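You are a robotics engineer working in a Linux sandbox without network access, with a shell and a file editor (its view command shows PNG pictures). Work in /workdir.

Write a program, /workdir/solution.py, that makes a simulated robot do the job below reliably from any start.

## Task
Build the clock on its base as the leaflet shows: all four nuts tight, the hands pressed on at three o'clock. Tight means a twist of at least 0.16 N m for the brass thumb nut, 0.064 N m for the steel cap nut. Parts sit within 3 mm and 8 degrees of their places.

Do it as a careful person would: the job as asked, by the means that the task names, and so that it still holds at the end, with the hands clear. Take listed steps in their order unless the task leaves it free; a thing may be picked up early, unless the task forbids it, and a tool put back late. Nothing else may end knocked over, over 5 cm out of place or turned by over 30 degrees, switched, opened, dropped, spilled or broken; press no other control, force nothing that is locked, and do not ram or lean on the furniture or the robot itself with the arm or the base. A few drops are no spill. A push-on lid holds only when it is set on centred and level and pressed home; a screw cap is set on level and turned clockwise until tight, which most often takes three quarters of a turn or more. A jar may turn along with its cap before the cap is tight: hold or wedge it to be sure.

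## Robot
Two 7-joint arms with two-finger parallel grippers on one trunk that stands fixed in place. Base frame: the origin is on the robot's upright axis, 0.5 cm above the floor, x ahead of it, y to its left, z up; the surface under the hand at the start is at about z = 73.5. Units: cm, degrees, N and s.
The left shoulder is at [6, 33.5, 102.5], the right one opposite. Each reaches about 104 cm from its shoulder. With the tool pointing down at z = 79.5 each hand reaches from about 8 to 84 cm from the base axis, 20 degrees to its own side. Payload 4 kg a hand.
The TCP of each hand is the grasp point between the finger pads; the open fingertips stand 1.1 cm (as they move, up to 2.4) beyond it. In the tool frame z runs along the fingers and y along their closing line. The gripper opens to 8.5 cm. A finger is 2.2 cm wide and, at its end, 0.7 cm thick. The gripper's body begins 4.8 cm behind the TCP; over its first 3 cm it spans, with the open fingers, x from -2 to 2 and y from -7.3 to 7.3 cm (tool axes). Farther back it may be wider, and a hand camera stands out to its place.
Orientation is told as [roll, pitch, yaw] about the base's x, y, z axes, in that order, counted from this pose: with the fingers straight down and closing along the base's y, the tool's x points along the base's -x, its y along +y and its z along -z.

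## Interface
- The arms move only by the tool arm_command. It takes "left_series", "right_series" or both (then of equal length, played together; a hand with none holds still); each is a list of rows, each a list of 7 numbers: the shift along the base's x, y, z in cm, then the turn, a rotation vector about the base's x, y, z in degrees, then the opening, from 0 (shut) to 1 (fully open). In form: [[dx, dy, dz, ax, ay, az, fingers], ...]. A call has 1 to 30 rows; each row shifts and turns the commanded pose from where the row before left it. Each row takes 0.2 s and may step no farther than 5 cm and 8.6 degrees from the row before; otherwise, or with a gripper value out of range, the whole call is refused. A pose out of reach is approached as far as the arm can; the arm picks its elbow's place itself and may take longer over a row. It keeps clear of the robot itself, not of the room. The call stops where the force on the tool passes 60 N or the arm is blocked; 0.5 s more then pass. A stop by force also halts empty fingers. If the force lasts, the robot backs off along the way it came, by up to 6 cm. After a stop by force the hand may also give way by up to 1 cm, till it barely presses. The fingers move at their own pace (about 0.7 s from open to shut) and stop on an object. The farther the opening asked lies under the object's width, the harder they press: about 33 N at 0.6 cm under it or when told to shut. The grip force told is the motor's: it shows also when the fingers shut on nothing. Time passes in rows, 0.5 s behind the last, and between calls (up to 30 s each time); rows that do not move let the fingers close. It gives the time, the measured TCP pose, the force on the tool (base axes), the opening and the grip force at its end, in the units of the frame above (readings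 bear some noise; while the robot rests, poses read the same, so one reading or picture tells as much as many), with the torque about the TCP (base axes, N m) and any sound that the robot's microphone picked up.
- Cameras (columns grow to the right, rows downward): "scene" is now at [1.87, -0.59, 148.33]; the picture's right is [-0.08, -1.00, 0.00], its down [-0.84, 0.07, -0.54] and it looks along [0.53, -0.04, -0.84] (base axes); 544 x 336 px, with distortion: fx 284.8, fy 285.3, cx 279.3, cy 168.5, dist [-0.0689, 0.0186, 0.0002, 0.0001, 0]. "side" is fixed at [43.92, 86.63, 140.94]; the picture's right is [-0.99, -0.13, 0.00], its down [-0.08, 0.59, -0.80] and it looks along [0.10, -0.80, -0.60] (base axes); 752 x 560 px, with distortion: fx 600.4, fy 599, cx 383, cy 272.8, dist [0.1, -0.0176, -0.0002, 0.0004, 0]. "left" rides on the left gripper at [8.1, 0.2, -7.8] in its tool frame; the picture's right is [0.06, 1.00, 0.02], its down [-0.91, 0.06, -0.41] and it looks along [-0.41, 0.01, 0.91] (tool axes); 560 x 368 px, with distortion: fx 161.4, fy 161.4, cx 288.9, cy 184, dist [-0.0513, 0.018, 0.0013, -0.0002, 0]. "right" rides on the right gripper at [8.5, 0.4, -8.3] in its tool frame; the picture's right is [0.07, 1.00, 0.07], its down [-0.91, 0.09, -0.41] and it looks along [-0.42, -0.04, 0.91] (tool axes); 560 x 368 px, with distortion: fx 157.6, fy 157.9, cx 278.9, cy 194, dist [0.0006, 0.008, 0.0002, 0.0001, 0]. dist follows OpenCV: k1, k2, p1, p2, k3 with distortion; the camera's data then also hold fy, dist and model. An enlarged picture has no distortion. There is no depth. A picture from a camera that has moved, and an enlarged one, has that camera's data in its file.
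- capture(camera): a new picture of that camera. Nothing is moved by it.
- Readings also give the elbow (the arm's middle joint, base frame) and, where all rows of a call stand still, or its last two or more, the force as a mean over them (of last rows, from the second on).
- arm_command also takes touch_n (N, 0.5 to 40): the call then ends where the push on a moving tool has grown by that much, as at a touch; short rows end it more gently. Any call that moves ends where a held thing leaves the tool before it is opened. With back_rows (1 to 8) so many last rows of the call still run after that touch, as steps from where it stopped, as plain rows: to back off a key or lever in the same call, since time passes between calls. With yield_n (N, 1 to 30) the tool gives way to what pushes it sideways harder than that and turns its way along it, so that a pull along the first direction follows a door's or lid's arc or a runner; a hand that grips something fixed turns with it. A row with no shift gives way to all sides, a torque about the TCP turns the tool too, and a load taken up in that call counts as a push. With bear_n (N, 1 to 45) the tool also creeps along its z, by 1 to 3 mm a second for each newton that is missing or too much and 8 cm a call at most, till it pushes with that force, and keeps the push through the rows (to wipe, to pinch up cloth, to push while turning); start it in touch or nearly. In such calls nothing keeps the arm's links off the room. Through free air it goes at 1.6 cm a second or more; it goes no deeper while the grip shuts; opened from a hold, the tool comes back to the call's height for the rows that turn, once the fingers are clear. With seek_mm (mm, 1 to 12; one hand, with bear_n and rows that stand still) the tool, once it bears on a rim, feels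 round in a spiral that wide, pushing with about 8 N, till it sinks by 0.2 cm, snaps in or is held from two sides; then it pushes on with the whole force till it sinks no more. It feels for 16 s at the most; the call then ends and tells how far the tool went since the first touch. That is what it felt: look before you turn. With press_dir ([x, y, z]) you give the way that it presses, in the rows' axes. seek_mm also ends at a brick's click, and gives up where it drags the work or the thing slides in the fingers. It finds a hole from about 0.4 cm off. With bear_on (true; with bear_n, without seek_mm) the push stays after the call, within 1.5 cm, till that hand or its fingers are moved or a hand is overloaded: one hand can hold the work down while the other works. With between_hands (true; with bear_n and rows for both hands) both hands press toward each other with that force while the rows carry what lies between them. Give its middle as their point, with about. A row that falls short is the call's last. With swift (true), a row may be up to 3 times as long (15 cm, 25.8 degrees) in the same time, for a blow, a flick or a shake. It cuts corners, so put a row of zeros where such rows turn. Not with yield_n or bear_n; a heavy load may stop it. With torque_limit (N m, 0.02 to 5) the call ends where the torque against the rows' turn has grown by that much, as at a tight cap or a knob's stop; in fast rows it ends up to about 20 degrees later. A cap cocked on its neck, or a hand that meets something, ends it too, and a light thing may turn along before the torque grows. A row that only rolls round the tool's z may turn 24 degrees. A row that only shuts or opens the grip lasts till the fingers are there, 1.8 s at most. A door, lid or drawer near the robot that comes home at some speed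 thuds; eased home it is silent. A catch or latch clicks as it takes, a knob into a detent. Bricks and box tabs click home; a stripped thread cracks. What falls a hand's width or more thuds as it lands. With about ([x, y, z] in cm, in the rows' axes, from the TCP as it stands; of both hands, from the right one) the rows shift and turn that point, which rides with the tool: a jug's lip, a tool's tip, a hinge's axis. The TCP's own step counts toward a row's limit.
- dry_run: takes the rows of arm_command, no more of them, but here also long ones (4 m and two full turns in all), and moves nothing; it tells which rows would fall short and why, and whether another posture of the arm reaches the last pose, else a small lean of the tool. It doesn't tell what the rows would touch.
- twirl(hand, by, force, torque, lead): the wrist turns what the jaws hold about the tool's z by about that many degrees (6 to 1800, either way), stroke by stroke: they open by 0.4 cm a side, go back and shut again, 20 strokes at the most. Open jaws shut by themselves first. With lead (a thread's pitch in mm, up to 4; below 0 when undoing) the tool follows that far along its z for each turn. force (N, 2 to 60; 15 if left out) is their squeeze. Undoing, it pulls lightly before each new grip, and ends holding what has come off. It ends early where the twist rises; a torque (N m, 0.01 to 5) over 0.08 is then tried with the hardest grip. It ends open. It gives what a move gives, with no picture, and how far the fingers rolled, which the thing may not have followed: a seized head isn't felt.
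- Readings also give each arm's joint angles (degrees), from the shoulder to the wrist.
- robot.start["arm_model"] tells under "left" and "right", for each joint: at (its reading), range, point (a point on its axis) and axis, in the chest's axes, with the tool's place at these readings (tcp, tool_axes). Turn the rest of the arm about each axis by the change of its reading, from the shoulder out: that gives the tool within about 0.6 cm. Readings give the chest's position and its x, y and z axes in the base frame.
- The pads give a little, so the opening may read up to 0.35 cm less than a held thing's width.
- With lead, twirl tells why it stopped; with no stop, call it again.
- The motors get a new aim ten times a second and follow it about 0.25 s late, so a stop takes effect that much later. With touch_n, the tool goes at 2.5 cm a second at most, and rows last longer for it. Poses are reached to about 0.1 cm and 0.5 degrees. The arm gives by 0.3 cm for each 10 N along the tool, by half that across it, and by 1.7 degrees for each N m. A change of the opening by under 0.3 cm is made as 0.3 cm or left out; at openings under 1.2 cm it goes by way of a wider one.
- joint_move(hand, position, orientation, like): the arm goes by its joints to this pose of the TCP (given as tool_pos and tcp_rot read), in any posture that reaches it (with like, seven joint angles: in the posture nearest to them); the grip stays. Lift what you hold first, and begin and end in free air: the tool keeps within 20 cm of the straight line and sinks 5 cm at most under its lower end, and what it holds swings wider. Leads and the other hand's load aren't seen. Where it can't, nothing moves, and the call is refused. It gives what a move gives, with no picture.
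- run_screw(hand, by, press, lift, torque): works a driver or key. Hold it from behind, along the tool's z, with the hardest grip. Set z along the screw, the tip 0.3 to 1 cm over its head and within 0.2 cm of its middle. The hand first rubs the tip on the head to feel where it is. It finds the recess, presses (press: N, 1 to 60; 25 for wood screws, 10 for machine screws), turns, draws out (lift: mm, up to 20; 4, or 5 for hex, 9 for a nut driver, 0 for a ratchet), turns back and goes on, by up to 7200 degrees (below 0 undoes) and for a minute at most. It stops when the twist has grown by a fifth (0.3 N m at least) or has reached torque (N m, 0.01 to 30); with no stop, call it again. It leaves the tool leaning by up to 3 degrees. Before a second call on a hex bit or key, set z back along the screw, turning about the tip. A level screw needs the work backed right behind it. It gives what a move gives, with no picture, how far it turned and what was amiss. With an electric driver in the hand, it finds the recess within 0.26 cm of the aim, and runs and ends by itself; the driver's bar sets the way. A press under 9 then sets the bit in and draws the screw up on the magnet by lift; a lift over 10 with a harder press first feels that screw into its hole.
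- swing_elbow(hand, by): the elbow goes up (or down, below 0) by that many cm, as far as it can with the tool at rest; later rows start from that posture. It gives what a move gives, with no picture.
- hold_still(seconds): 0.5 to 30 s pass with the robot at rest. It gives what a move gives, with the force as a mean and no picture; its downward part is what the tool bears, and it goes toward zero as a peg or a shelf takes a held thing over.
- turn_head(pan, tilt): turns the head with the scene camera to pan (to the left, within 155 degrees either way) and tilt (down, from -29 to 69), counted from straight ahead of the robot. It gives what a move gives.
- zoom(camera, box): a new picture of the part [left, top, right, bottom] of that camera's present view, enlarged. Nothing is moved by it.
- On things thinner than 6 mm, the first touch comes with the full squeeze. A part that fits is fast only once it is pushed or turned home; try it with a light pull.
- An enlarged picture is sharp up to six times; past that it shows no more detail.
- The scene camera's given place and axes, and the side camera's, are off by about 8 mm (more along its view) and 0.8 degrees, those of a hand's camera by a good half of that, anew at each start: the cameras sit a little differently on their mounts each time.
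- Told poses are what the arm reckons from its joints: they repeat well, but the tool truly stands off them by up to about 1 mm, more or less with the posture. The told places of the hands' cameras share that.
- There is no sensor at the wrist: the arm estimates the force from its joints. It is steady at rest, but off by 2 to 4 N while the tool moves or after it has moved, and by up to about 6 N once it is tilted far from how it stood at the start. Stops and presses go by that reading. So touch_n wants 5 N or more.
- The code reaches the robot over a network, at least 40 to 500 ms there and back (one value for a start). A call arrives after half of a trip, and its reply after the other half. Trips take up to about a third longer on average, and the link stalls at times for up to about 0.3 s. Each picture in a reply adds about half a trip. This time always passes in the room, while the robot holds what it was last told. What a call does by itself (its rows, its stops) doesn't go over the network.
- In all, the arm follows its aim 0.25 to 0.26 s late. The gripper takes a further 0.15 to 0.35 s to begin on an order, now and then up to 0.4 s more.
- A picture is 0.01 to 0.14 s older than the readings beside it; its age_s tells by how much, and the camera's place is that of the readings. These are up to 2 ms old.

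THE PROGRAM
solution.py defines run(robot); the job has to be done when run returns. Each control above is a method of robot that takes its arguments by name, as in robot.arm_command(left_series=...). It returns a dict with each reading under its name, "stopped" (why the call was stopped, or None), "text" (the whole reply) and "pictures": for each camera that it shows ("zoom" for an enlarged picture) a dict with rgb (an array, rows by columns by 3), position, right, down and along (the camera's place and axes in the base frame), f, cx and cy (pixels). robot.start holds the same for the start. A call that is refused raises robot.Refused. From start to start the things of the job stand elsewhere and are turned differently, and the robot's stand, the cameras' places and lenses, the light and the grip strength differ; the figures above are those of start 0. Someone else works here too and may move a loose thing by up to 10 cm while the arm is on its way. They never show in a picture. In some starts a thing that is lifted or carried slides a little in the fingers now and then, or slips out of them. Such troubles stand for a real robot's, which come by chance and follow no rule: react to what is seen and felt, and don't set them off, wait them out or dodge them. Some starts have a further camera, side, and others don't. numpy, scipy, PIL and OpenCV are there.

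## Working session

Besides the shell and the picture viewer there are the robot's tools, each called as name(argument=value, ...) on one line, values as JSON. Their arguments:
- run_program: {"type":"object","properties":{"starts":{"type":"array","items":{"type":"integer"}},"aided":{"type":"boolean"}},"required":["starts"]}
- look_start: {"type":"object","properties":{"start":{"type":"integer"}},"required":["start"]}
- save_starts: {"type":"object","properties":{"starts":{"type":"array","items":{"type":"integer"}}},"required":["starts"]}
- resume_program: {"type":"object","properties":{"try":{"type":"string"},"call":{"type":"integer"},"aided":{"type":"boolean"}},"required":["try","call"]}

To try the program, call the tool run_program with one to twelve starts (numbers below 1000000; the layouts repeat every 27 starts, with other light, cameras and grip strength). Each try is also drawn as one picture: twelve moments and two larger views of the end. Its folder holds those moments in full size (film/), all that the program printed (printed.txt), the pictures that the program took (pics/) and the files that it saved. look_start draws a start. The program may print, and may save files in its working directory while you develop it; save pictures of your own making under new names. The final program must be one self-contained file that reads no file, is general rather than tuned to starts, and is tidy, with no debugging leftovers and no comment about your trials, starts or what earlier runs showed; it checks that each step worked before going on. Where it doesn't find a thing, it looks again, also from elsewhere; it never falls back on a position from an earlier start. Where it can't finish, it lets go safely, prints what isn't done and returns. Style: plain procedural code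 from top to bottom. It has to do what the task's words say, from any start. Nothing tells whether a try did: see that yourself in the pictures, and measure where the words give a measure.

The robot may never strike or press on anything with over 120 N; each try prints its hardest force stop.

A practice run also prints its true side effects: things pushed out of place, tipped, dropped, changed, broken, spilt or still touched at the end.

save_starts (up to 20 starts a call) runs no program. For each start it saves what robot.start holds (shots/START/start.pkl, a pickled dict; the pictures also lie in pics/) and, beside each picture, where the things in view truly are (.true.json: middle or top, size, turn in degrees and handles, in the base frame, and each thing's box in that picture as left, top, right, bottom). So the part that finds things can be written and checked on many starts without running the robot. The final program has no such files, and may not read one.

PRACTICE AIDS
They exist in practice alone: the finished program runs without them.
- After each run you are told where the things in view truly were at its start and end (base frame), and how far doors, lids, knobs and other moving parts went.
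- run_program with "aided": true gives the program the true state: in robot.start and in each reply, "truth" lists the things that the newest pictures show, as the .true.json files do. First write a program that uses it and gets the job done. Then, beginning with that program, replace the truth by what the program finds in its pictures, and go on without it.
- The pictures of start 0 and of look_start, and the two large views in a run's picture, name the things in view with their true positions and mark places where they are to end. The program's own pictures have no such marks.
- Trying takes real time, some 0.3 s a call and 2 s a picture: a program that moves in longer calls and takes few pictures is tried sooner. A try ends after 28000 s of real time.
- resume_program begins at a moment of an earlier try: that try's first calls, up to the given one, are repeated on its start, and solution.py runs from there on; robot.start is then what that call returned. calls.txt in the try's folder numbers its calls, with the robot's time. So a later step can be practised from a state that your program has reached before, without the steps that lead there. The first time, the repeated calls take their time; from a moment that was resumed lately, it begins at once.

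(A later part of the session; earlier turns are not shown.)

run_program(starts=[14,15,16,17,18,19,20,21,22,23,24,25], aided=false)

```text
start 14: the program ran to its end; ended at 1891 s after 1140 calls; force stops 0; side effects: none; picture: runs/025_start14/film.png
truly, at the start (base frame, cm): clock base middle [67.5, 26.1, 80.8], turned -63.0 degrees; spring barrel middle [43.4, 64.2, 75.5], turned -79.0 degrees; centre wheel middle [56.6, 55.1, 76.5], turned 58.0 degrees; copper third wheel middle [55.1, 43.0, 75.8], turned -175.0 degrees; steel escape wheel middle [75.1, 51.1, 75.7], turned 150.0 degrees; black anchor middle [59.5, 72.7, 75.3], turned 145.0 degrees; brass bridge middle [51.1, 22.0, 76.0], turned -77.0 degrees; clock bell middle [56.8, -6.5, 75.6], turned -25.0 degrees; small hour wheel middle [66.6, 5.8, 75.3], turned -171.0 degrees; dial ring middle [87.7, -0.7, 75.3], turned 89.0 degrees; brass thumb nut middle [55.1, 2.3, 75.1], turned 122.0 degrees; brass thumb nut middle [45.3, 40.6, 75.1], turned 173.0 degrees; brass thumb nut middle [60.8, -2.6, 75.1], turned -112.0 degrees; short hour hand middle [65.4, -21.2, 75.0], turned -16.0 degrees; long minute hand middle [70.6, -3.8, 75.0], turned -119.0 degrees; steel cap nut middle [55.5, 67.4, 75.2], turned -123.0 degrees
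truly, at the end (base frame, cm): clock base middle [67.5, 26.1, 80.8], turned -63.0 degrees; spring barrel middle [65.5, 30.1, 77.9], turned -132.0 degrees; centre wheel middle [67.5, 26.1, 78.9], turned 3.0 degrees; copper third wheel middle [69.1, 22.9, 80.2], turned 128.0 degrees; steel escape wheel middle [70.6, 20.0, 80.7], turned 105.0 degrees; black anchor middle [71.7, 17.7, 81.1], turned -59.0 degrees; brass bridge middle [67.6, 26.2, 82.4], turned -63.0 degrees; clock bell middle [67.3, 37.8, 80.1], turned -18.0 degrees; small hour wheel middle [67.5, 26.2, 83.4], turned -135.0 degrees; dial ring middle [67.5, 26.1, 83.1], turned -63.0 degrees; brass thumb nut middle [72.8, 15.6, 83.2], turned 129.0 degrees; brass thumb nut middle [62.2, 36.7, 83.2], turned 163.0 degrees; brass thumb nut middle [67.2, 37.8, 81.7], turned -118.0 degrees; short hour hand middle [68.5, 24.2, 84.7], turned -63.0 degrees; long minute hand middle [70.4, 27.5, 85.6], turned -65.0 degrees; steel cap nut middle [67.5, 26.1, 86.8], turned -156.0 degrees
The clock is built.

start 15: the program ran to its end; ended at 1667 s after 1052 calls; force stops 0; side effects: none; picture: runs/025_start15/film.png
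truly, at the start (base frame, cm): clock base middle [51.9, -0.4, 80.9], turned -176.0 degrees; spring barrel middle [37.6, 16.0, 75.6], turned -108.0 degrees; centre wheel middle [56.9, 20.4, 77.6], turned 49.0 degrees; copper third wheel middle [43.8, 33.0, 75.9], turned 76.0 degrees; steel escape wheel middle [34.2, 40.1, 75.8], turned 161.0 degrees; black anchor middle [28.9, 17.0, 75.3], turned 48.0 degrees; brass bridge middle [33.0, -6.9, 76.0], turned 98.0 degrees; clock bell middle [48.3, 44.4, 75.6], turned 21.0 degrees; small hour wheel middle [51.3, -19.7, 75.4], turned 0.0 degrees; dial ring middle [73.3, -38.3, 75.3], turned 96.0 degrees; brass thumb nut middle [46.1, -26.0, 75.1], turned -64.0 degrees; brass thumb nut middle [50.1, -35.9, 75.1], turned 98.0 degrees; brass thumb nut middle [35.2, 33.0, 75.1], turned 148.0 degrees; short hour hand middle [50.0, -49.2, 75.0], turned 136.0 degrees; long minute hand middle [60.3, -50.7, 75.0], turned 116.0 degrees; steel cap nut middle [38.0, -32.1, 75.3], turned -111.0 degrees
truly, at the end (base frame, cm): clock base middle [51.9, -0.4, 80.9], turned -176.0 degrees; spring barrel middle [56.3, -0.1, 77.9], turned -123.0 degrees; centre wheel middle [51.8, -0.4, 78.9], turned 39.0 degrees; copper third wheel middle [48.2, -0.7, 80.2], turned 60.0 degrees; steel escape wheel middle [45.0, -1.0, 80.7], turned 120.0 degrees; black anchor middle [42.5, -1.1, 81.2], turned -172.0 degrees; brass bridge middle [51.9, -0.5, 82.4], turned -176.0 degrees; clock bell middle [62.7, -4.7, 80.1], turned -64.0 degrees; small hour wheel middle [51.9, -0.5, 83.5], turned 13.0 degrees; dial ring middle [51.9, -0.4, 83.1], turned -176.0 degrees; brass thumb nut middle [40.1, -1.3, 83.2], turned -40.0 degrees; brass thumb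 nut middle [63.6, 0.4, 83.2], turned 123.0 degrees; brass thumb nut middle [62.7, -4.7, 81.7], turned 84.0 degrees; short hour hand middle [49.7, -0.6, 84.7], turned -175.0 degrees; long minute hand middle [52.1, -3.6, 85.7], turned -175.0 degrees; steel cap nut middle [51.9, -0.4, 86.8], turned -67.0 degrees
The clock is built.

start 16: the program ran to its end; ended at 2232 s after 1203 calls; force stops 0; side effects: none; picture: runs/025_start16/film.png
truly, at the start (base frame, cm): clock base middle [74.1, -11.7, 80.9], turned -94.0 degrees; spring barrel middle [58.2, 30.3, 75.6], turned -165.0 degrees; centre wheel middle [69.4, 14.2, 76.6], turned -158.0 degrees; copper third wheel middle [59.3, 13.3, 75.9], turned 23.0 degrees; steel escape wheel middle [82.1, 31.8, 75.8], turned 3.0 degrees; black anchor middle [52.7, -15.6, 75.4], turned -178.0 degrees; brass bridge middle [60.5, -4.7, 76.1], turned -101.0 degrees; clock bell middle [68.1, 29.0, 75.7], turned -179.0 degrees; small hour wheel middle [53.0, 17.1, 75.4], turned -130.0 degrees; dial ring middle [71.1, -40.1, 75.4], turned -88.0 degrees; brass thumb nut middle [68.1, 42.3, 75.2], turned 45.0 degrees; brass thumb nut middle [48.1, -25.0, 75.2], turned -89.0 degrees; brass thumb nut middle [57.7, -31.9, 75.2], turned -128.0 degrees; short hour hand middle [67.1, -56.6, 75.1], turned 38.0 degrees; long minute hand middle [49.0, -52.4, 75.1], turned 80.0 degrees; steel cap nut middle [46.9, -33.3, 75.3], turned -57.0 degrees
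truly, at the end (base frame, cm): clock base middle [74.1, -11.7, 80.9], turned -94.0 degrees; spring barrel middle [74.4, -7.2, 78.0], turned 171.0 degrees; centre wheel middle [74.1, -11.7, 79.0], turned 157.0 degrees; copper third wheel middle [73.8, -15.3, 80.3], turned 25.0 degrees; steel escape wheel middle [73.6, -18.5, 80.8], turned 12.0 degrees; black anchor middle [73.4, -21.0, 81.2], turned -90.0 degrees; brass bridge middle [74.2, -11.6, 82.5], turned -94.0 degrees; clock bell middle [79.9, -1.6, 80.2], turned 127.0 degrees; small hour wheel middle [74.1, -11.6, 83.5], turned -115.0 degrees; dial ring middle [74.1, -11.7, 83.2], turned -94.0 degrees; brass thumb nut middle [74.9, 0.1, 83.3], turned -15.0 degrees; brass thumb nut middle [73.2, -23.4, 83.3], turned -108.0 degrees; brass thumb nut middle [79.8, -1.5, 81.8], turned -61.0 degrees; short hour hand middle [73.9, -13.8, 84.8], turned -94.0 degrees; long minute hand middle [77.3, -11.8, 85.7], turned -93.0 degrees; steel cap nut middle [74.1, -11.7, 86.9], turned -91.0 degrees
The clock is built.

start 17: the program ran to its end; ended at 1912 s after 1095 calls; force stops 0; side effects: none; picture: runs/025_start17/film.png
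truly, at the start (base frame, cm): clock base middle [67.1, 3.1, 79.3], turned -84.0 degrees; spring barrel middle [51.3, 16.8, 74.0], turned -41.0 degrees; centre wheel middle [65.1, 49.7, 75.0], turned -125.0 degrees; copper third wheel middle [80.1, 32.7, 74.3], turned -3.0 degrees; steel escape wheel middle [81.0, 22.8, 74.2], turned 0.0 degrees; black anchor middle [55.9, -24.3, 73.8], turned 179.0 degrees; brass bridge middle [52.8, -4.5, 74.5], turned -88.0 degrees; clock bell middle [58.5, 29.6, 74.1], turned -49.0 degrees; small hour wheel middle [63.3, -24.1, 73.8], turned 6.0 degrees; dial ring middle [76.2, -21.5, 73.8], turned 98.0 degrees; brass thumb nut middle [48.6, -26.8, 73.6], turned 176.0 degrees; brass thumb nut middle [64.0, -18.6, 73.6], turned -53.0 degrees; brass thumb nut middle [50.9, 45.3, 73.6], turned -36.0 degrees; short hour hand middle [57.7, -33.1, 73.5], turned -2.0 degrees; long minute hand middle [56.1, -38.4, 73.5], turned 96.0 degrees; steel cap nut middle [55.3, 40.2, 73.7], turned -55.0 degrees
truly, at the end (base frame, cm): clock base middle [67.1, 3.1, 79.3], turned -84.0 degrees; spring barrel middle [66.7, 7.5, 76.4], turned -55.0 degrees; centre wheel middle [67.1, 3.1, 77.4], turned 152.0 degrees; copper third wheel middle [67.5, -0.5, 78.7], turned 45.0 degrees; steel escape wheel middle [67.8, -3.8, 79.2], turned 58.0 degrees; black anchor middle [68.0, -6.3, 79.6], turned -81.0 degrees; brass bridge middle [67.1, 3.1, 80.9], turned -84.0 degrees; clock bell middle [71.0, 14.0, 78.6], turned -73.0 degrees; small hour wheel middle [67.1, 3.1, 81.9], turned 2.0 degrees; dial ring middle [67.1, 3.1, 81.6], turned -84.0 degrees; brass thumb nut middle [68.3, -8.6, 81.7], turned 174.0 degrees; brass thumb nut middle [71.0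, 14.0, 80.2], turned -56.0 degrees; brass thumb nut middle [65.9, 14.8, 81.7], turned -93.0 degrees; short hour hand middle [67.3, 1.0, 83.2], turned -85.0 degrees; long minute hand middle [70.3, 3.4, 84.1], turned -84.0 degrees; steel cap nut middle [67.1, 3.1, 85.3], turned -89.0 degrees
The clock is built.

start 18: the program ran to its end; ended at 2007 s after 1173 calls; force stops 0; side effects: none; picture: runs/025_start18/film.png
truly, at the start (base frame, cm): clock base middle [72.3, 11.0, 80.4], turned -72.0 degrees; spring barrel middle [67.2, 33.8, 75.1], turned -78.0 degrees; centre wheel middle [58.4, 41.5, 76.1], turned -177.0 degrees; copper third wheel middle [54.1, 29.1, 75.4], turned -155.0 degrees; steel escape wheel middle [75.1, 44.8, 76.3], turned 134.0 degrees; black anchor middle [65.1, -9.2, 74.8], turned 134.0 degrees; brass bridge middle [57.1, 3.7, 75.5], turned 85.0 degrees; clock bell middle [74.2, 54.0, 75.1], turned -70.0 degrees; small hour wheel middle [65.0, -16.4, 74.9], turned -90.0 degrees; dial ring middle [80.4, -16.4, 74.8], turned -35.0 degrees; brass thumb nut middle [65.1, -24.4, 74.6], turned -172.0 degrees; brass thumb nut middle [62.2, 52.3, 74.6], turned 29.0 degrees; brass thumb nut middle [68.7, 42.0, 74.6], turned 66.0 degrees; short hour hand middle [75.1, -41.0, 74.5], turned -154.0 degrees; long minute hand middle [62.2, -32.4, 74.5], turned -41.0 degrees; steel cap nut middle [56.9, -22.9, 74.8], turned 79.0 degrees
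truly, at the end (base frame, cm): clock base middle [72.3, 11.0, 80.4], turned -71.0 degrees; spring barrel middle [70.9, 15.2, 77.4], turned -99.0 degrees; centre wheel middle [72.3, 11.0, 78.5], turned 165.0 degrees; copper third wheel middle [73.5, 7.5, 79.8], turned -147.0 degrees; steel escape wheel middle [74.5, 4.5, 80.3], turned 93.0 degrees; black anchor middle [75.3, 2.0, 80.7], turned -71.0 degrees; brass bridge middle [72.3, 10.9, 81.9], turned 109.0 degrees; clock bell middle [73.6, 22.6, 79.6], turned -41.0 degrees; small hour wheel middle [72.3, 11.0, 83.0], turned -91.0 degrees; dial ring middle [72.3, 11.0, 82.6], turned -71.0 degrees; brass thumb nut middle [76.1, -0.2, 82.7], turned -152.0 degrees; brass thumb nut middle [68.5, 22.2, 82.7], turned -20.0 degrees; brass thumb nut middle [73.7, 22.5, 81.2], turned 33.0 degrees; short hour hand middle [73.0, 9.0, 84.3], turned -71.0 degrees; long minute hand middle [75.4, 12.0, 85.2], turned -72.0 degrees; steel cap nut middle [72.3, 11.0, 86.3], turned 117.0 degrees
The clock is built.

start 19: the program ran to its end; ended at 1838 s after 1067 calls; force stops 0; side effects: none; picture: runs/025_start19/film.png
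truly, at the start (base frame, cm): clock base middle [68.9, 10.7, 81.2], turned -87.0 degrees; spring barrel middle [63.4, 64.8, 75.9], turned 94.0 degrees; centre wheel middle [75.7, 49.4, 77.9], turned -99.0 degrees; copper third wheel middle [67.6, 35.5, 76.2], turned 180.0 degrees; steel escape wheel middle [66.7, 49.8, 76.1], turned 179.0 degrees; black anchor middle [59.6, 53.4, 75.6], turned -77.0 degrees; brass bridge middle [52.5, 10.1, 76.3], turned -74.0 degrees; clock bell middle [85.4, 27.0, 75.9], turned -74.0 degrees; small hour wheel middle [68.8, -22.5, 75.7], turned -13.0 degrees; dial ring middle [86.3, -14.3, 75.6], turned -16.0 degrees; brass thumb nut middle [81.7, 48.7, 75.4], turned 129.0 degrees; brass thumb nut middle [56.4, -20.5, 75.4], turned 121.0 degrees; brass thumb nut middle [56.3, -13.3, 75.4], turned 44.0 degrees; short hour hand middle [70.7, -37.5, 75.3], turned -135.0 degrees; long minute hand middle [69.5, -28.8, 75.3], turned 70.0 degrees; steel cap nut middle [66.5, -6.3, 75.6], turned 9.0 degrees
truly, at the end (base frame, cm): clock base middle [68.9, 10.7, 81.2], turned -87.0 degrees; spring barrel middle [68.7, 15.2, 78.2], turned 27.0 degrees; centre wheel middle [68.9, 10.7, 79.3], turned -141.0 degrees; copper third wheel middle [69.1, 7.1, 80.6], turned 111.0 degrees; steel escape wheel middle [69.3, 3.8, 81.1], turned 103.0 degrees; black anchor middle [69.4, 1.3, 81.5], turned -90.0 degrees; brass bridge middle [68.9, 10.7, 82.7], turned -88.0 degrees; clock bell middle [73.4, 21.4, 80.4], turned -82.0 degrees; small hour wheel middle [68.9, 10.7, 83.8], turned 76.0 degrees; dial ring middle [68.9, 10.7, 83.4], turned -87.0 degrees; brass thumb nut middle [73.4, 21.4, 82.0], turned 108.0 degrees; brass thumb nut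 middle [68.4, 22.5, 83.5], turned 127.0 degrees; brass thumb nut middle [69.5, -1.1, 83.5], turned 42.0 degrees; short hour hand middle [69.1, 8.6, 85.1], turned -87.0 degrees; long minute hand middle [72.2, 10.8, 86.0], turned -89.0 degrees; steel cap nut middle [68.9, 10.7, 87.1], turned -49.0 degrees
The clock is built.

start 20: the program ran to its end; ended at 1762 s after 1088 calls; force stops 0; side effects: none; picture: runs/025_start20/film.png
truly, at the start (base frame, cm): clock base middle [66.9, -2.7, 81.2], turned -78.0 degrees; spring barrel middle [48.4, 11.6, 76.0], turned 27.0 degrees; centre wheel middle [53.1, 35.6, 77.0], turned 80.0 degrees; copper third wheel middle [67.2, 38.8, 76.3], turned 175.0 degrees; steel escape wheel middle [59.1, 26.5, 76.2], turned 159.0 degrees; black anchor middle [77.7, 29.9, 75.7], turned -43.0 degrees; brass bridge middle [46.0, -9.6, 76.4], turned 103.0 degrees; clock bell middle [50.7, 25.8, 76.0], turned 98.0 degrees; small hour wheel middle [50.6, -35.7, 75.8], turned -98.0 degrees; dial ring middle [73.1, -31.6, 75.7], turned -58.0 degrees; brass thumb nut middle [56.4, -13.6, 75.5], turned 83.0 degrees; brass thumb nut middle [52.3, -30.7, 75.5], turned 13.0 degrees; brass thumb nut middle [36.8, 28.1, 75.5], turned -94.0 degrees; short hour hand middle [59.6, -46.8, 75.4], turned -92.0 degrees; long minute hand middle [65.5, -51.9, 75.4], turned 12.0 degrees; steel cap nut middle [58.1, -38.7, 75.7], turned 32.0 degrees
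truly, at the end (base frame, cm): clock base middle [66.9, -2.7, 81.2], turned -78.0 degrees; spring barrel middle [65.9, 1.6, 78.3], turned 30.0 degrees; centre wheel middle [66.9, -2.7, 79.3], turned 90.0 degrees; copper third wheel middle [67.7, -6.3, 80.6], turned 81.0 degrees; steel escape wheel middle [68.4, -9.5, 81.1], turned 119.0 degrees; black anchor middle [68.8, -11.9, 81.6], turned -74.0 degrees; brass bridge middle [66.9, -2.6, 82.8], turned 102.0 degrees; clock bell middle [69.6, 8.6, 80.5], turned 101.0 degrees; small hour wheel middle [66.9, -2.7, 83.9], turned -87.0 degrees; dial ring middle [66.9, -2.7, 83.5], turned -78.0 degrees; brass thumb nut middle [69.5, 8.6, 82.1], turned 144.0 degrees; brass thumb nut middle [69.4, -14.2, 83.6], turned -39.0 degrees; brass thumb nut middle [64.4, 8.8, 83.6], turned -125.0 degrees; short hour hand middle [67.3, -4.8, 85.1], turned -78.0 degrees; long minute hand middle [70.0, -2.0, 86.1], turned -77.0 degrees; steel cap nut middle [66.9, -2.7, 87.2], turned 58.0 degrees
The clock is built.

start 21: the program ran to its end; ended at 2265 s after 1300 calls; force stops 0; side effects: none; picture: runs/025_start21/film.png
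truly, at the start (base frame, cm): clock base middle [78.3, -14.5, 80.8], turned -99.0 degrees; spring barrel middle [74.0, 12.6, 75.5], turned -63.0 degrees; centre wheel middle [59.3, 22.7, 76.5], turned -43.0 degrees; copper third wheel middle [60.0, 10.6, 75.8], turned -129.0 degrees; steel escape wheel middle [87.8, 7.7, 75.7], turned 119.0 degrees; black anchor middle [72.2, 20.8, 75.3], turned 16.0 degrees; brass bridge middle [59.8, -6.2, 76.0], turned 79.0 degrees; clock bell middle [55.0, -24.6, 75.6], turned -96.0 degrees; small hour wheel middle [66.3, 32.2, 75.3], turned 100.0 degrees; dial ring middle [75.0, -41.7, 75.3], turned -103.0 degrees; brass thumb nut middle [62.9, -22.0, 75.1], turned 93.0 degrees; brass thumb nut middle [70.8, 30.9, 75.1], turned -93.0 degrees; brass thumb nut middle [59.5, -30.0, 75.1], turned 172.0 degrees; short hour hand middle [67.5, -60.8, 75.0], turned 128.0 degrees; long minute hand middle [53.4, -54.2, 75.0], turned -127.0 degrees; steel cap nut middle [52.4, -38.0, 75.2], turned -99.0 degrees
truly, at the end (base frame, cm): clock base middle [78.2, -14.5, 80.8], turned -98.0 degrees; spring barrel middle [78.9, -10.1, 77.9], turned -122.0 degrees; centre wheel middle [78.3, -14.5, 78.9], turned -109.0 degrees; copper third wheel middle [77.7, -18.1, 80.2], turned -129.0 degrees; steel escape wheel middle [77.2, -21.3, 80.7], turned 159.0 degrees; black anchor middle [76.9, -23.8, 81.2], turned -98.0 degrees; brass bridge middle [78.3, -14.5, 82.4], turned 82.0 degrees; clock bell middle [84.8, -4.8, 80.1], turned -105.0 degrees; small hour wheel middle [78.2, -14.5, 83.4], turned 42.0 degrees; dial ring middle [78.2, -14.5, 83.1], turned -98.0 degrees; brass thumb nut middle [76.5, -26.2, 83.2], turned 117.0 degrees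; brass thumb nut middle [84.7, -4.8, 81.7], turned -91.0 degrees; brass thumb nut middle [80.0, -2.8, 83.2], turned 125.0 degrees; short hour hand middle [77.9, -16.6, 84.7], turned -100.0 degrees; long minute hand middle [81.4, -14.9, 85.6], turned -98.0 degrees; steel cap nut middle [78.2, -14.5, 86.8], turned -58.0 degrees
The clock is built.

start 22: the program ran to its end; ended at 2144 s after 1158 calls; force stops 0; side effects: none; picture: runs/025_start22/film.png
truly, at the start (base frame, cm): clock base middle [72.0, 9.7, 81.2], turned -79.0 degrees; spring barrel middle [62.3, 29.7, 75.9], turned -92.0 degrees; centre wheel middle [62.1, 49.2, 76.9], turned 140.0 degrees; copper third wheel middle [66.3, 39.0, 76.2], turned -3.0 degrees; steel escape wheel middle [60.0, 57.2, 76.1], turned 98.0 degrees; black anchor middle [58.4, -2.6, 75.6], turned 165.0 degrees; brass bridge middle [53.3, 17.3, 76.3], turned 82.0 degrees; clock bell middle [55.0, 38.0, 75.9], turned 152.0 degrees; small hour wheel middle [61.5, -27.5, 75.7], turned 12.0 degrees; dial ring middle [81.4, -25.8, 75.6], turned 6.0 degrees; brass thumb nut middle [52.5, -5.5, 75.4], turned -103.0 degrees; brass thumb nut middle [72.6, 54.8, 75.4], turned 180.0 degrees; brass thumb nut middle [65.2, -16.2, 75.4], turned 150.0 degrees; short hour hand middle [77.2, -40.1, 75.3], turned -159.0 degrees; long minute hand middle [57.0, -29.8, 75.3], turned 52.0 degrees; steel cap nut middle [83.6, 34.9, 75.6], turned -70.0 degrees
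truly, at the end (base frame, cm): clock base middle [72.0, 9.7, 81.2], turned -80.0 degrees; spring barrel middle [71.2, 14.1, 78.2], turned -121.0 degrees; centre wheel middle [71.9, 9.7, 79.3], turned 89.0 degrees; copper third wheel middle [72.6, 6.2, 80.6], turned -1.0 degrees; steel escape wheel middle [73.2, 3.0, 81.1], turned 31.0 degrees; black anchor middle [73.6, 0.5, 81.5], turned -75.0 degrees; brass bridge middle [71.9, 9.8, 82.7], turned 100.0 degrees; clock bell middle [74.9, 20.9, 80.4], turned -175.0 degrees; small hour wheel middle [72.0, 9.7, 83.8], turned -8.0 degrees; dial ring middle [72.0, 9.7, 83.5], turned -80.0 degrees; brass thumb nut middle [69.8, 21.3, 83.5], turned -88.0 degrees; brass thumb nut middle [75.0, 21.0, 82.0], turned 151.0 degrees; brass thumb nut middle [74.1, -1.9, 83.5], turned 158.0 degrees; short hour hand middle [72.4, 7.7, 85.1], turned -79.0 degrees; long minute hand middle [75.1, 10.4, 86.0], turned -78.0 degrees; steel cap nut middle [72.0, 9.7, 87.2], turned -89.0 degrees
The clock is built.

start 23: the program ran to its end; ended at 2117 s after 1045 calls; force stops 0; side effects: none; picture: runs/025_start23/film.png
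truly, at the start (base frame, cm): clock base middle [65.5, 20.4, 79.9], turned -81.0 degrees; spring barrel middle [51.4, 46.2, 74.6], turned 50.0 degrees; centre wheel middle [40.5, 51.8, 75.6], turned 102.0 degrees; copper third wheel middle [60.1, 55.7, 75.9], turned 56.0 degrees; steel escape wheel middle [71.4, 58.2, 74.8], turned -25.0 degrees; black anchor middle [58.0, -6.6, 74.3], turned -175.0 degrees; brass bridge middle [45.5, 25.5, 75.0], turned -72.0 degrees; clock bell middle [48.0, 69.7, 74.6], turned -104.0 degrees; small hour wheel middle [41.0, 45.4, 74.4], turned 99.0 degrees; dial ring middle [77.8, -3.5, 74.3], turned -159.0 degrees; brass thumb nut middle [50.5, 5.8, 74.1], turned 11.0 degrees; brass thumb nut middle [55.7, 3.8, 74.1], turned -14.0 degrees; brass thumb nut middle [57.2, -12.1, 74.1], turned -81.0 degrees; short hour hand middle [59.3, -19.1, 74.0], turned -7.0 degrees; long minute hand middle [73.1, -26.6, 74.0], turned -87.0 degrees; steel cap nut middle [75.2, 31.3, 74.3], turned 43.0 degrees
truly, at the end (base frame, cm): clock base middle [65.6, 20.4, 79.9], turned -81.0 degrees; spring barrel middle [64.9, 24.8, 76.9], turned -1.0 degrees; centre wheel middle [65.6, 20.4, 78.0], turned 71.0 degrees; copper third wheel middle [66.1, 16.8, 79.3], turned -25.0 degrees; steel escape wheel middle [66.6, 13.6, 79.8], turned -94.0 degrees; black anchor middle [67.0, 11.1, 80.2], turned -77.0 degrees; brass bridge middle [65.5, 20.4, 81.4], turned -81.0 degrees; clock bell middle [69.0, 31.5, 79.1], turned -135.0 degrees; small hour wheel middle [65.6, 20.4, 82.5], turned 86.0 degrees; dial ring middle [65.6, 20.4, 82.2], turned -81.0 degrees; brass thumb nut middle [67.3, 8.8, 82.2], turned 4.0 degrees; brass thumb nut middle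 [63.8, 32.1, 82.2], turned 69.0 degrees; brass thumb nut middle [68.9, 31.6, 80.7], turned -56.0 degrees; short hour hand middle [65.9, 18.3, 83.8], turned -82.0 degrees; long minute hand middle [68.8, 20.9, 84.7], turned -82.0 degrees; steel cap nut middle [65.6, 20.4, 85.9], turned 22.0 degrees
The clock is built.

start 24: the program ran to its end; ended at 803 s after 443 calls; force stops 0; side effects: none; picture: runs/025_start24/film.png
truly, at the start (base frame, cm): clock base middle [66.2, 3.2, 81.1], turned -101.0 degrees; spring barrel middle [57.1, -25.6, 75.8], turned -161.0 degrees; centre wheel middle [78.1, 33.5, 76.8], turned 77.0 degrees; copper third wheel middle [47.3, 44.9, 76.1], turned 74.0 degrees; steel escape wheel middle [47.5, 27.5, 76.0], turned 179.0 degrees; black anchor middle [50.0, 32.7, 75.5], turned 76.0 degrees; brass bridge middle [50.4, 2.1, 76.2], turned -88.0 degrees; clock bell middle [52.0, 19.5, 75.8], turned 19.0 degrees; small hour wheel middle [63.0, 51.1, 75.6], turned 129.0 degrees; dial ring middle [71.0, -26.4, 75.5], turned 68.0 degrees; brass thumb nut middle [75.0, 52.4, 75.3], turned -65.0 degrees; brass thumb nut middle [68.6, -15.8, 75.3], turned -75.0 degrees; brass thumb nut middle [56.0, -16.4, 75.3], turned -11.0 degrees; short hour hand middle [69.3, -42.9, 75.2], turned -153.0 degrees; long minute hand middle [55.3, -35.8, 75.2], turned -81.0 degrees; steel cap nut middle [49.5, -18.6, 75.5], turned 157.0 degrees
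truly, at the end (base frame, cm): clock base middle [66.2, 3.2, 81.1], turned -101.0 degrees; spring barrel middle [67.0, 7.5, 78.1], turned 152.0 degrees; centre wheel middle [66.2, 3.2, 79.2], turned 39.0 degrees; copper third wheel middle [65.5, -0.4, 80.5], turned -25.0 degrees; steel escape wheel middle [64.9, -3.7, 81.0], turned -166.0 degrees; black anchor middle [64.4, -6.2, 81.4], turned -101.0 degrees; brass bridge middle [55.1, 3.0, 75.0], turned -97.0 degrees; clock bell middle [73.1, 12.5, 80.3], turned 68.0 degrees; small hour wheel middle [63.0, 51.1, 75.6], turned 129.0 degrees; dial ring middle [71.0, -26.4, 75.5], turned 68.0 degrees; brass thumb nut middle [75.0, 52.4, 75.3], turned -65.0 degrees; brass thumb nut middle [68.6, -15.8, 75.3], turned -75.0 degrees; brass thumb nut middle [56.0, -16.4, 75.3], turned -11.0 degrees; short hour hand middle [69.3, -42.9, 75.2], turned -153.0 degrees; long minute hand middle [55.3, -35.8, 75.2], turned -81.0 degrees; steel cap nut middle [49.5, -18.6, 75.5], turned 157.0 degrees
The clock is not finished: the bridge cannot be gripped where it lies; still to be fitted: bridge, thumb nut, thumb nut, thumb nut, hour wheel, dial, hour hand, minute hand, cap nut.

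start 25: the program ran to its end; ended at 422 s after 252 calls; force stops 0; side effects: none; picture: runs/025_start25/film.png
truly, at the start (base frame, cm): clock base middle [45.6, 46.9, 81.2], turned -49.0 degrees; spring barrel middle [22.7, 50.7, 75.9], turned -71.0 degrees; centre wheel middle [9.8, 79.6, 76.9], turned -63.0 degrees; copper third wheel middle [25.8, 91.0, 76.2], turned 78.0 degrees; steel escape wheel middle [33.6, 74.4, 77.1], turned -136.0 degrees; black anchor middle [53.5, 8.2, 75.7], turned -143.0 degrees; brass bridge middle [36.9, 35.8, 76.4], turned 139.0 degrees; clock bell middle [10.4, 70.1, 76.0], turned -172.0 degrees; small hour wheel middle [15.5, 60.0, 75.7], turned 46.0 degrees; dial ring middle [68.2, 25.4, 75.7], turned -21.0 degrees; brass thumb nut middle [39.1, 21.5, 75.5], turned -167.0 degrees; brass thumb nut middle [51.6, 24.8, 75.5], turned -42.0 degrees; brass thumb nut middle [18.4, 71.1, 75.5], turned -95.0 degrees; short hour hand middle [82.4, 30.7, 75.4], turned -154.0 degrees; long minute hand middle [70.3, 6.6, 75.4], turned -91.0 degrees; steel cap nut middle [44.9, 16.0, 75.6], turned -161.0 degrees
truly, at the end (base frame, cm): clock base middle [45.6, 46.9, 81.2], turned -49.0 degrees; spring barrel middle [42.7, 50.3, 78.3], turned -139.0 degrees; centre wheel middle [9.8, 79.6, 76.9], turned -63.0 degrees; copper third wheel middle [25.8, 91.0, 76.2], turned 78.0 degrees; steel escape wheel middle [33.6, 74.4, 77.1], turned -136.0 degrees; black anchor middle [53.5, 8.2, 75.7], turned -143.0 degrees; brass bridge middle [36.9, 35.8, 76.4], turned 139.0 degrees; clock bell middle [10.4, 70.1, 76.0], turned -172.0 degrees; small hour wheel middle [15.5, 60.0, 75.7], turned 46.0 degrees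; dial ring middle [68.2, 25.4, 75.7], turned -21.0 degrees; brass thumb nut middle [39.1, 21.5, 75.5], turned -167.0 degrees; brass thumb nut middle [51.6, 24.8, 75.5], turned -42.0 degrees; brass thumb nut middle [18.4, 71.1, 75.5], turned -95.0 degrees; short hour hand middle [82.4, 30.7, 75.4], turned -154.0 degrees; long minute hand middle [70.3, 6.6, 75.4], turned -91.0 degrees; steel cap nut middle [44.9, 16.0, 75.6], turned -161.0 degrees
The clock is not finished: row 2 steps farther than a row can; nothing moved; still to be fitted: centre wheel, third wheel, escape wheel, anchor, bell, bridge, thumb nut, thumb nut, thumb nut, hour wheel, dial, hour hand, minute hand, cap nut.
```

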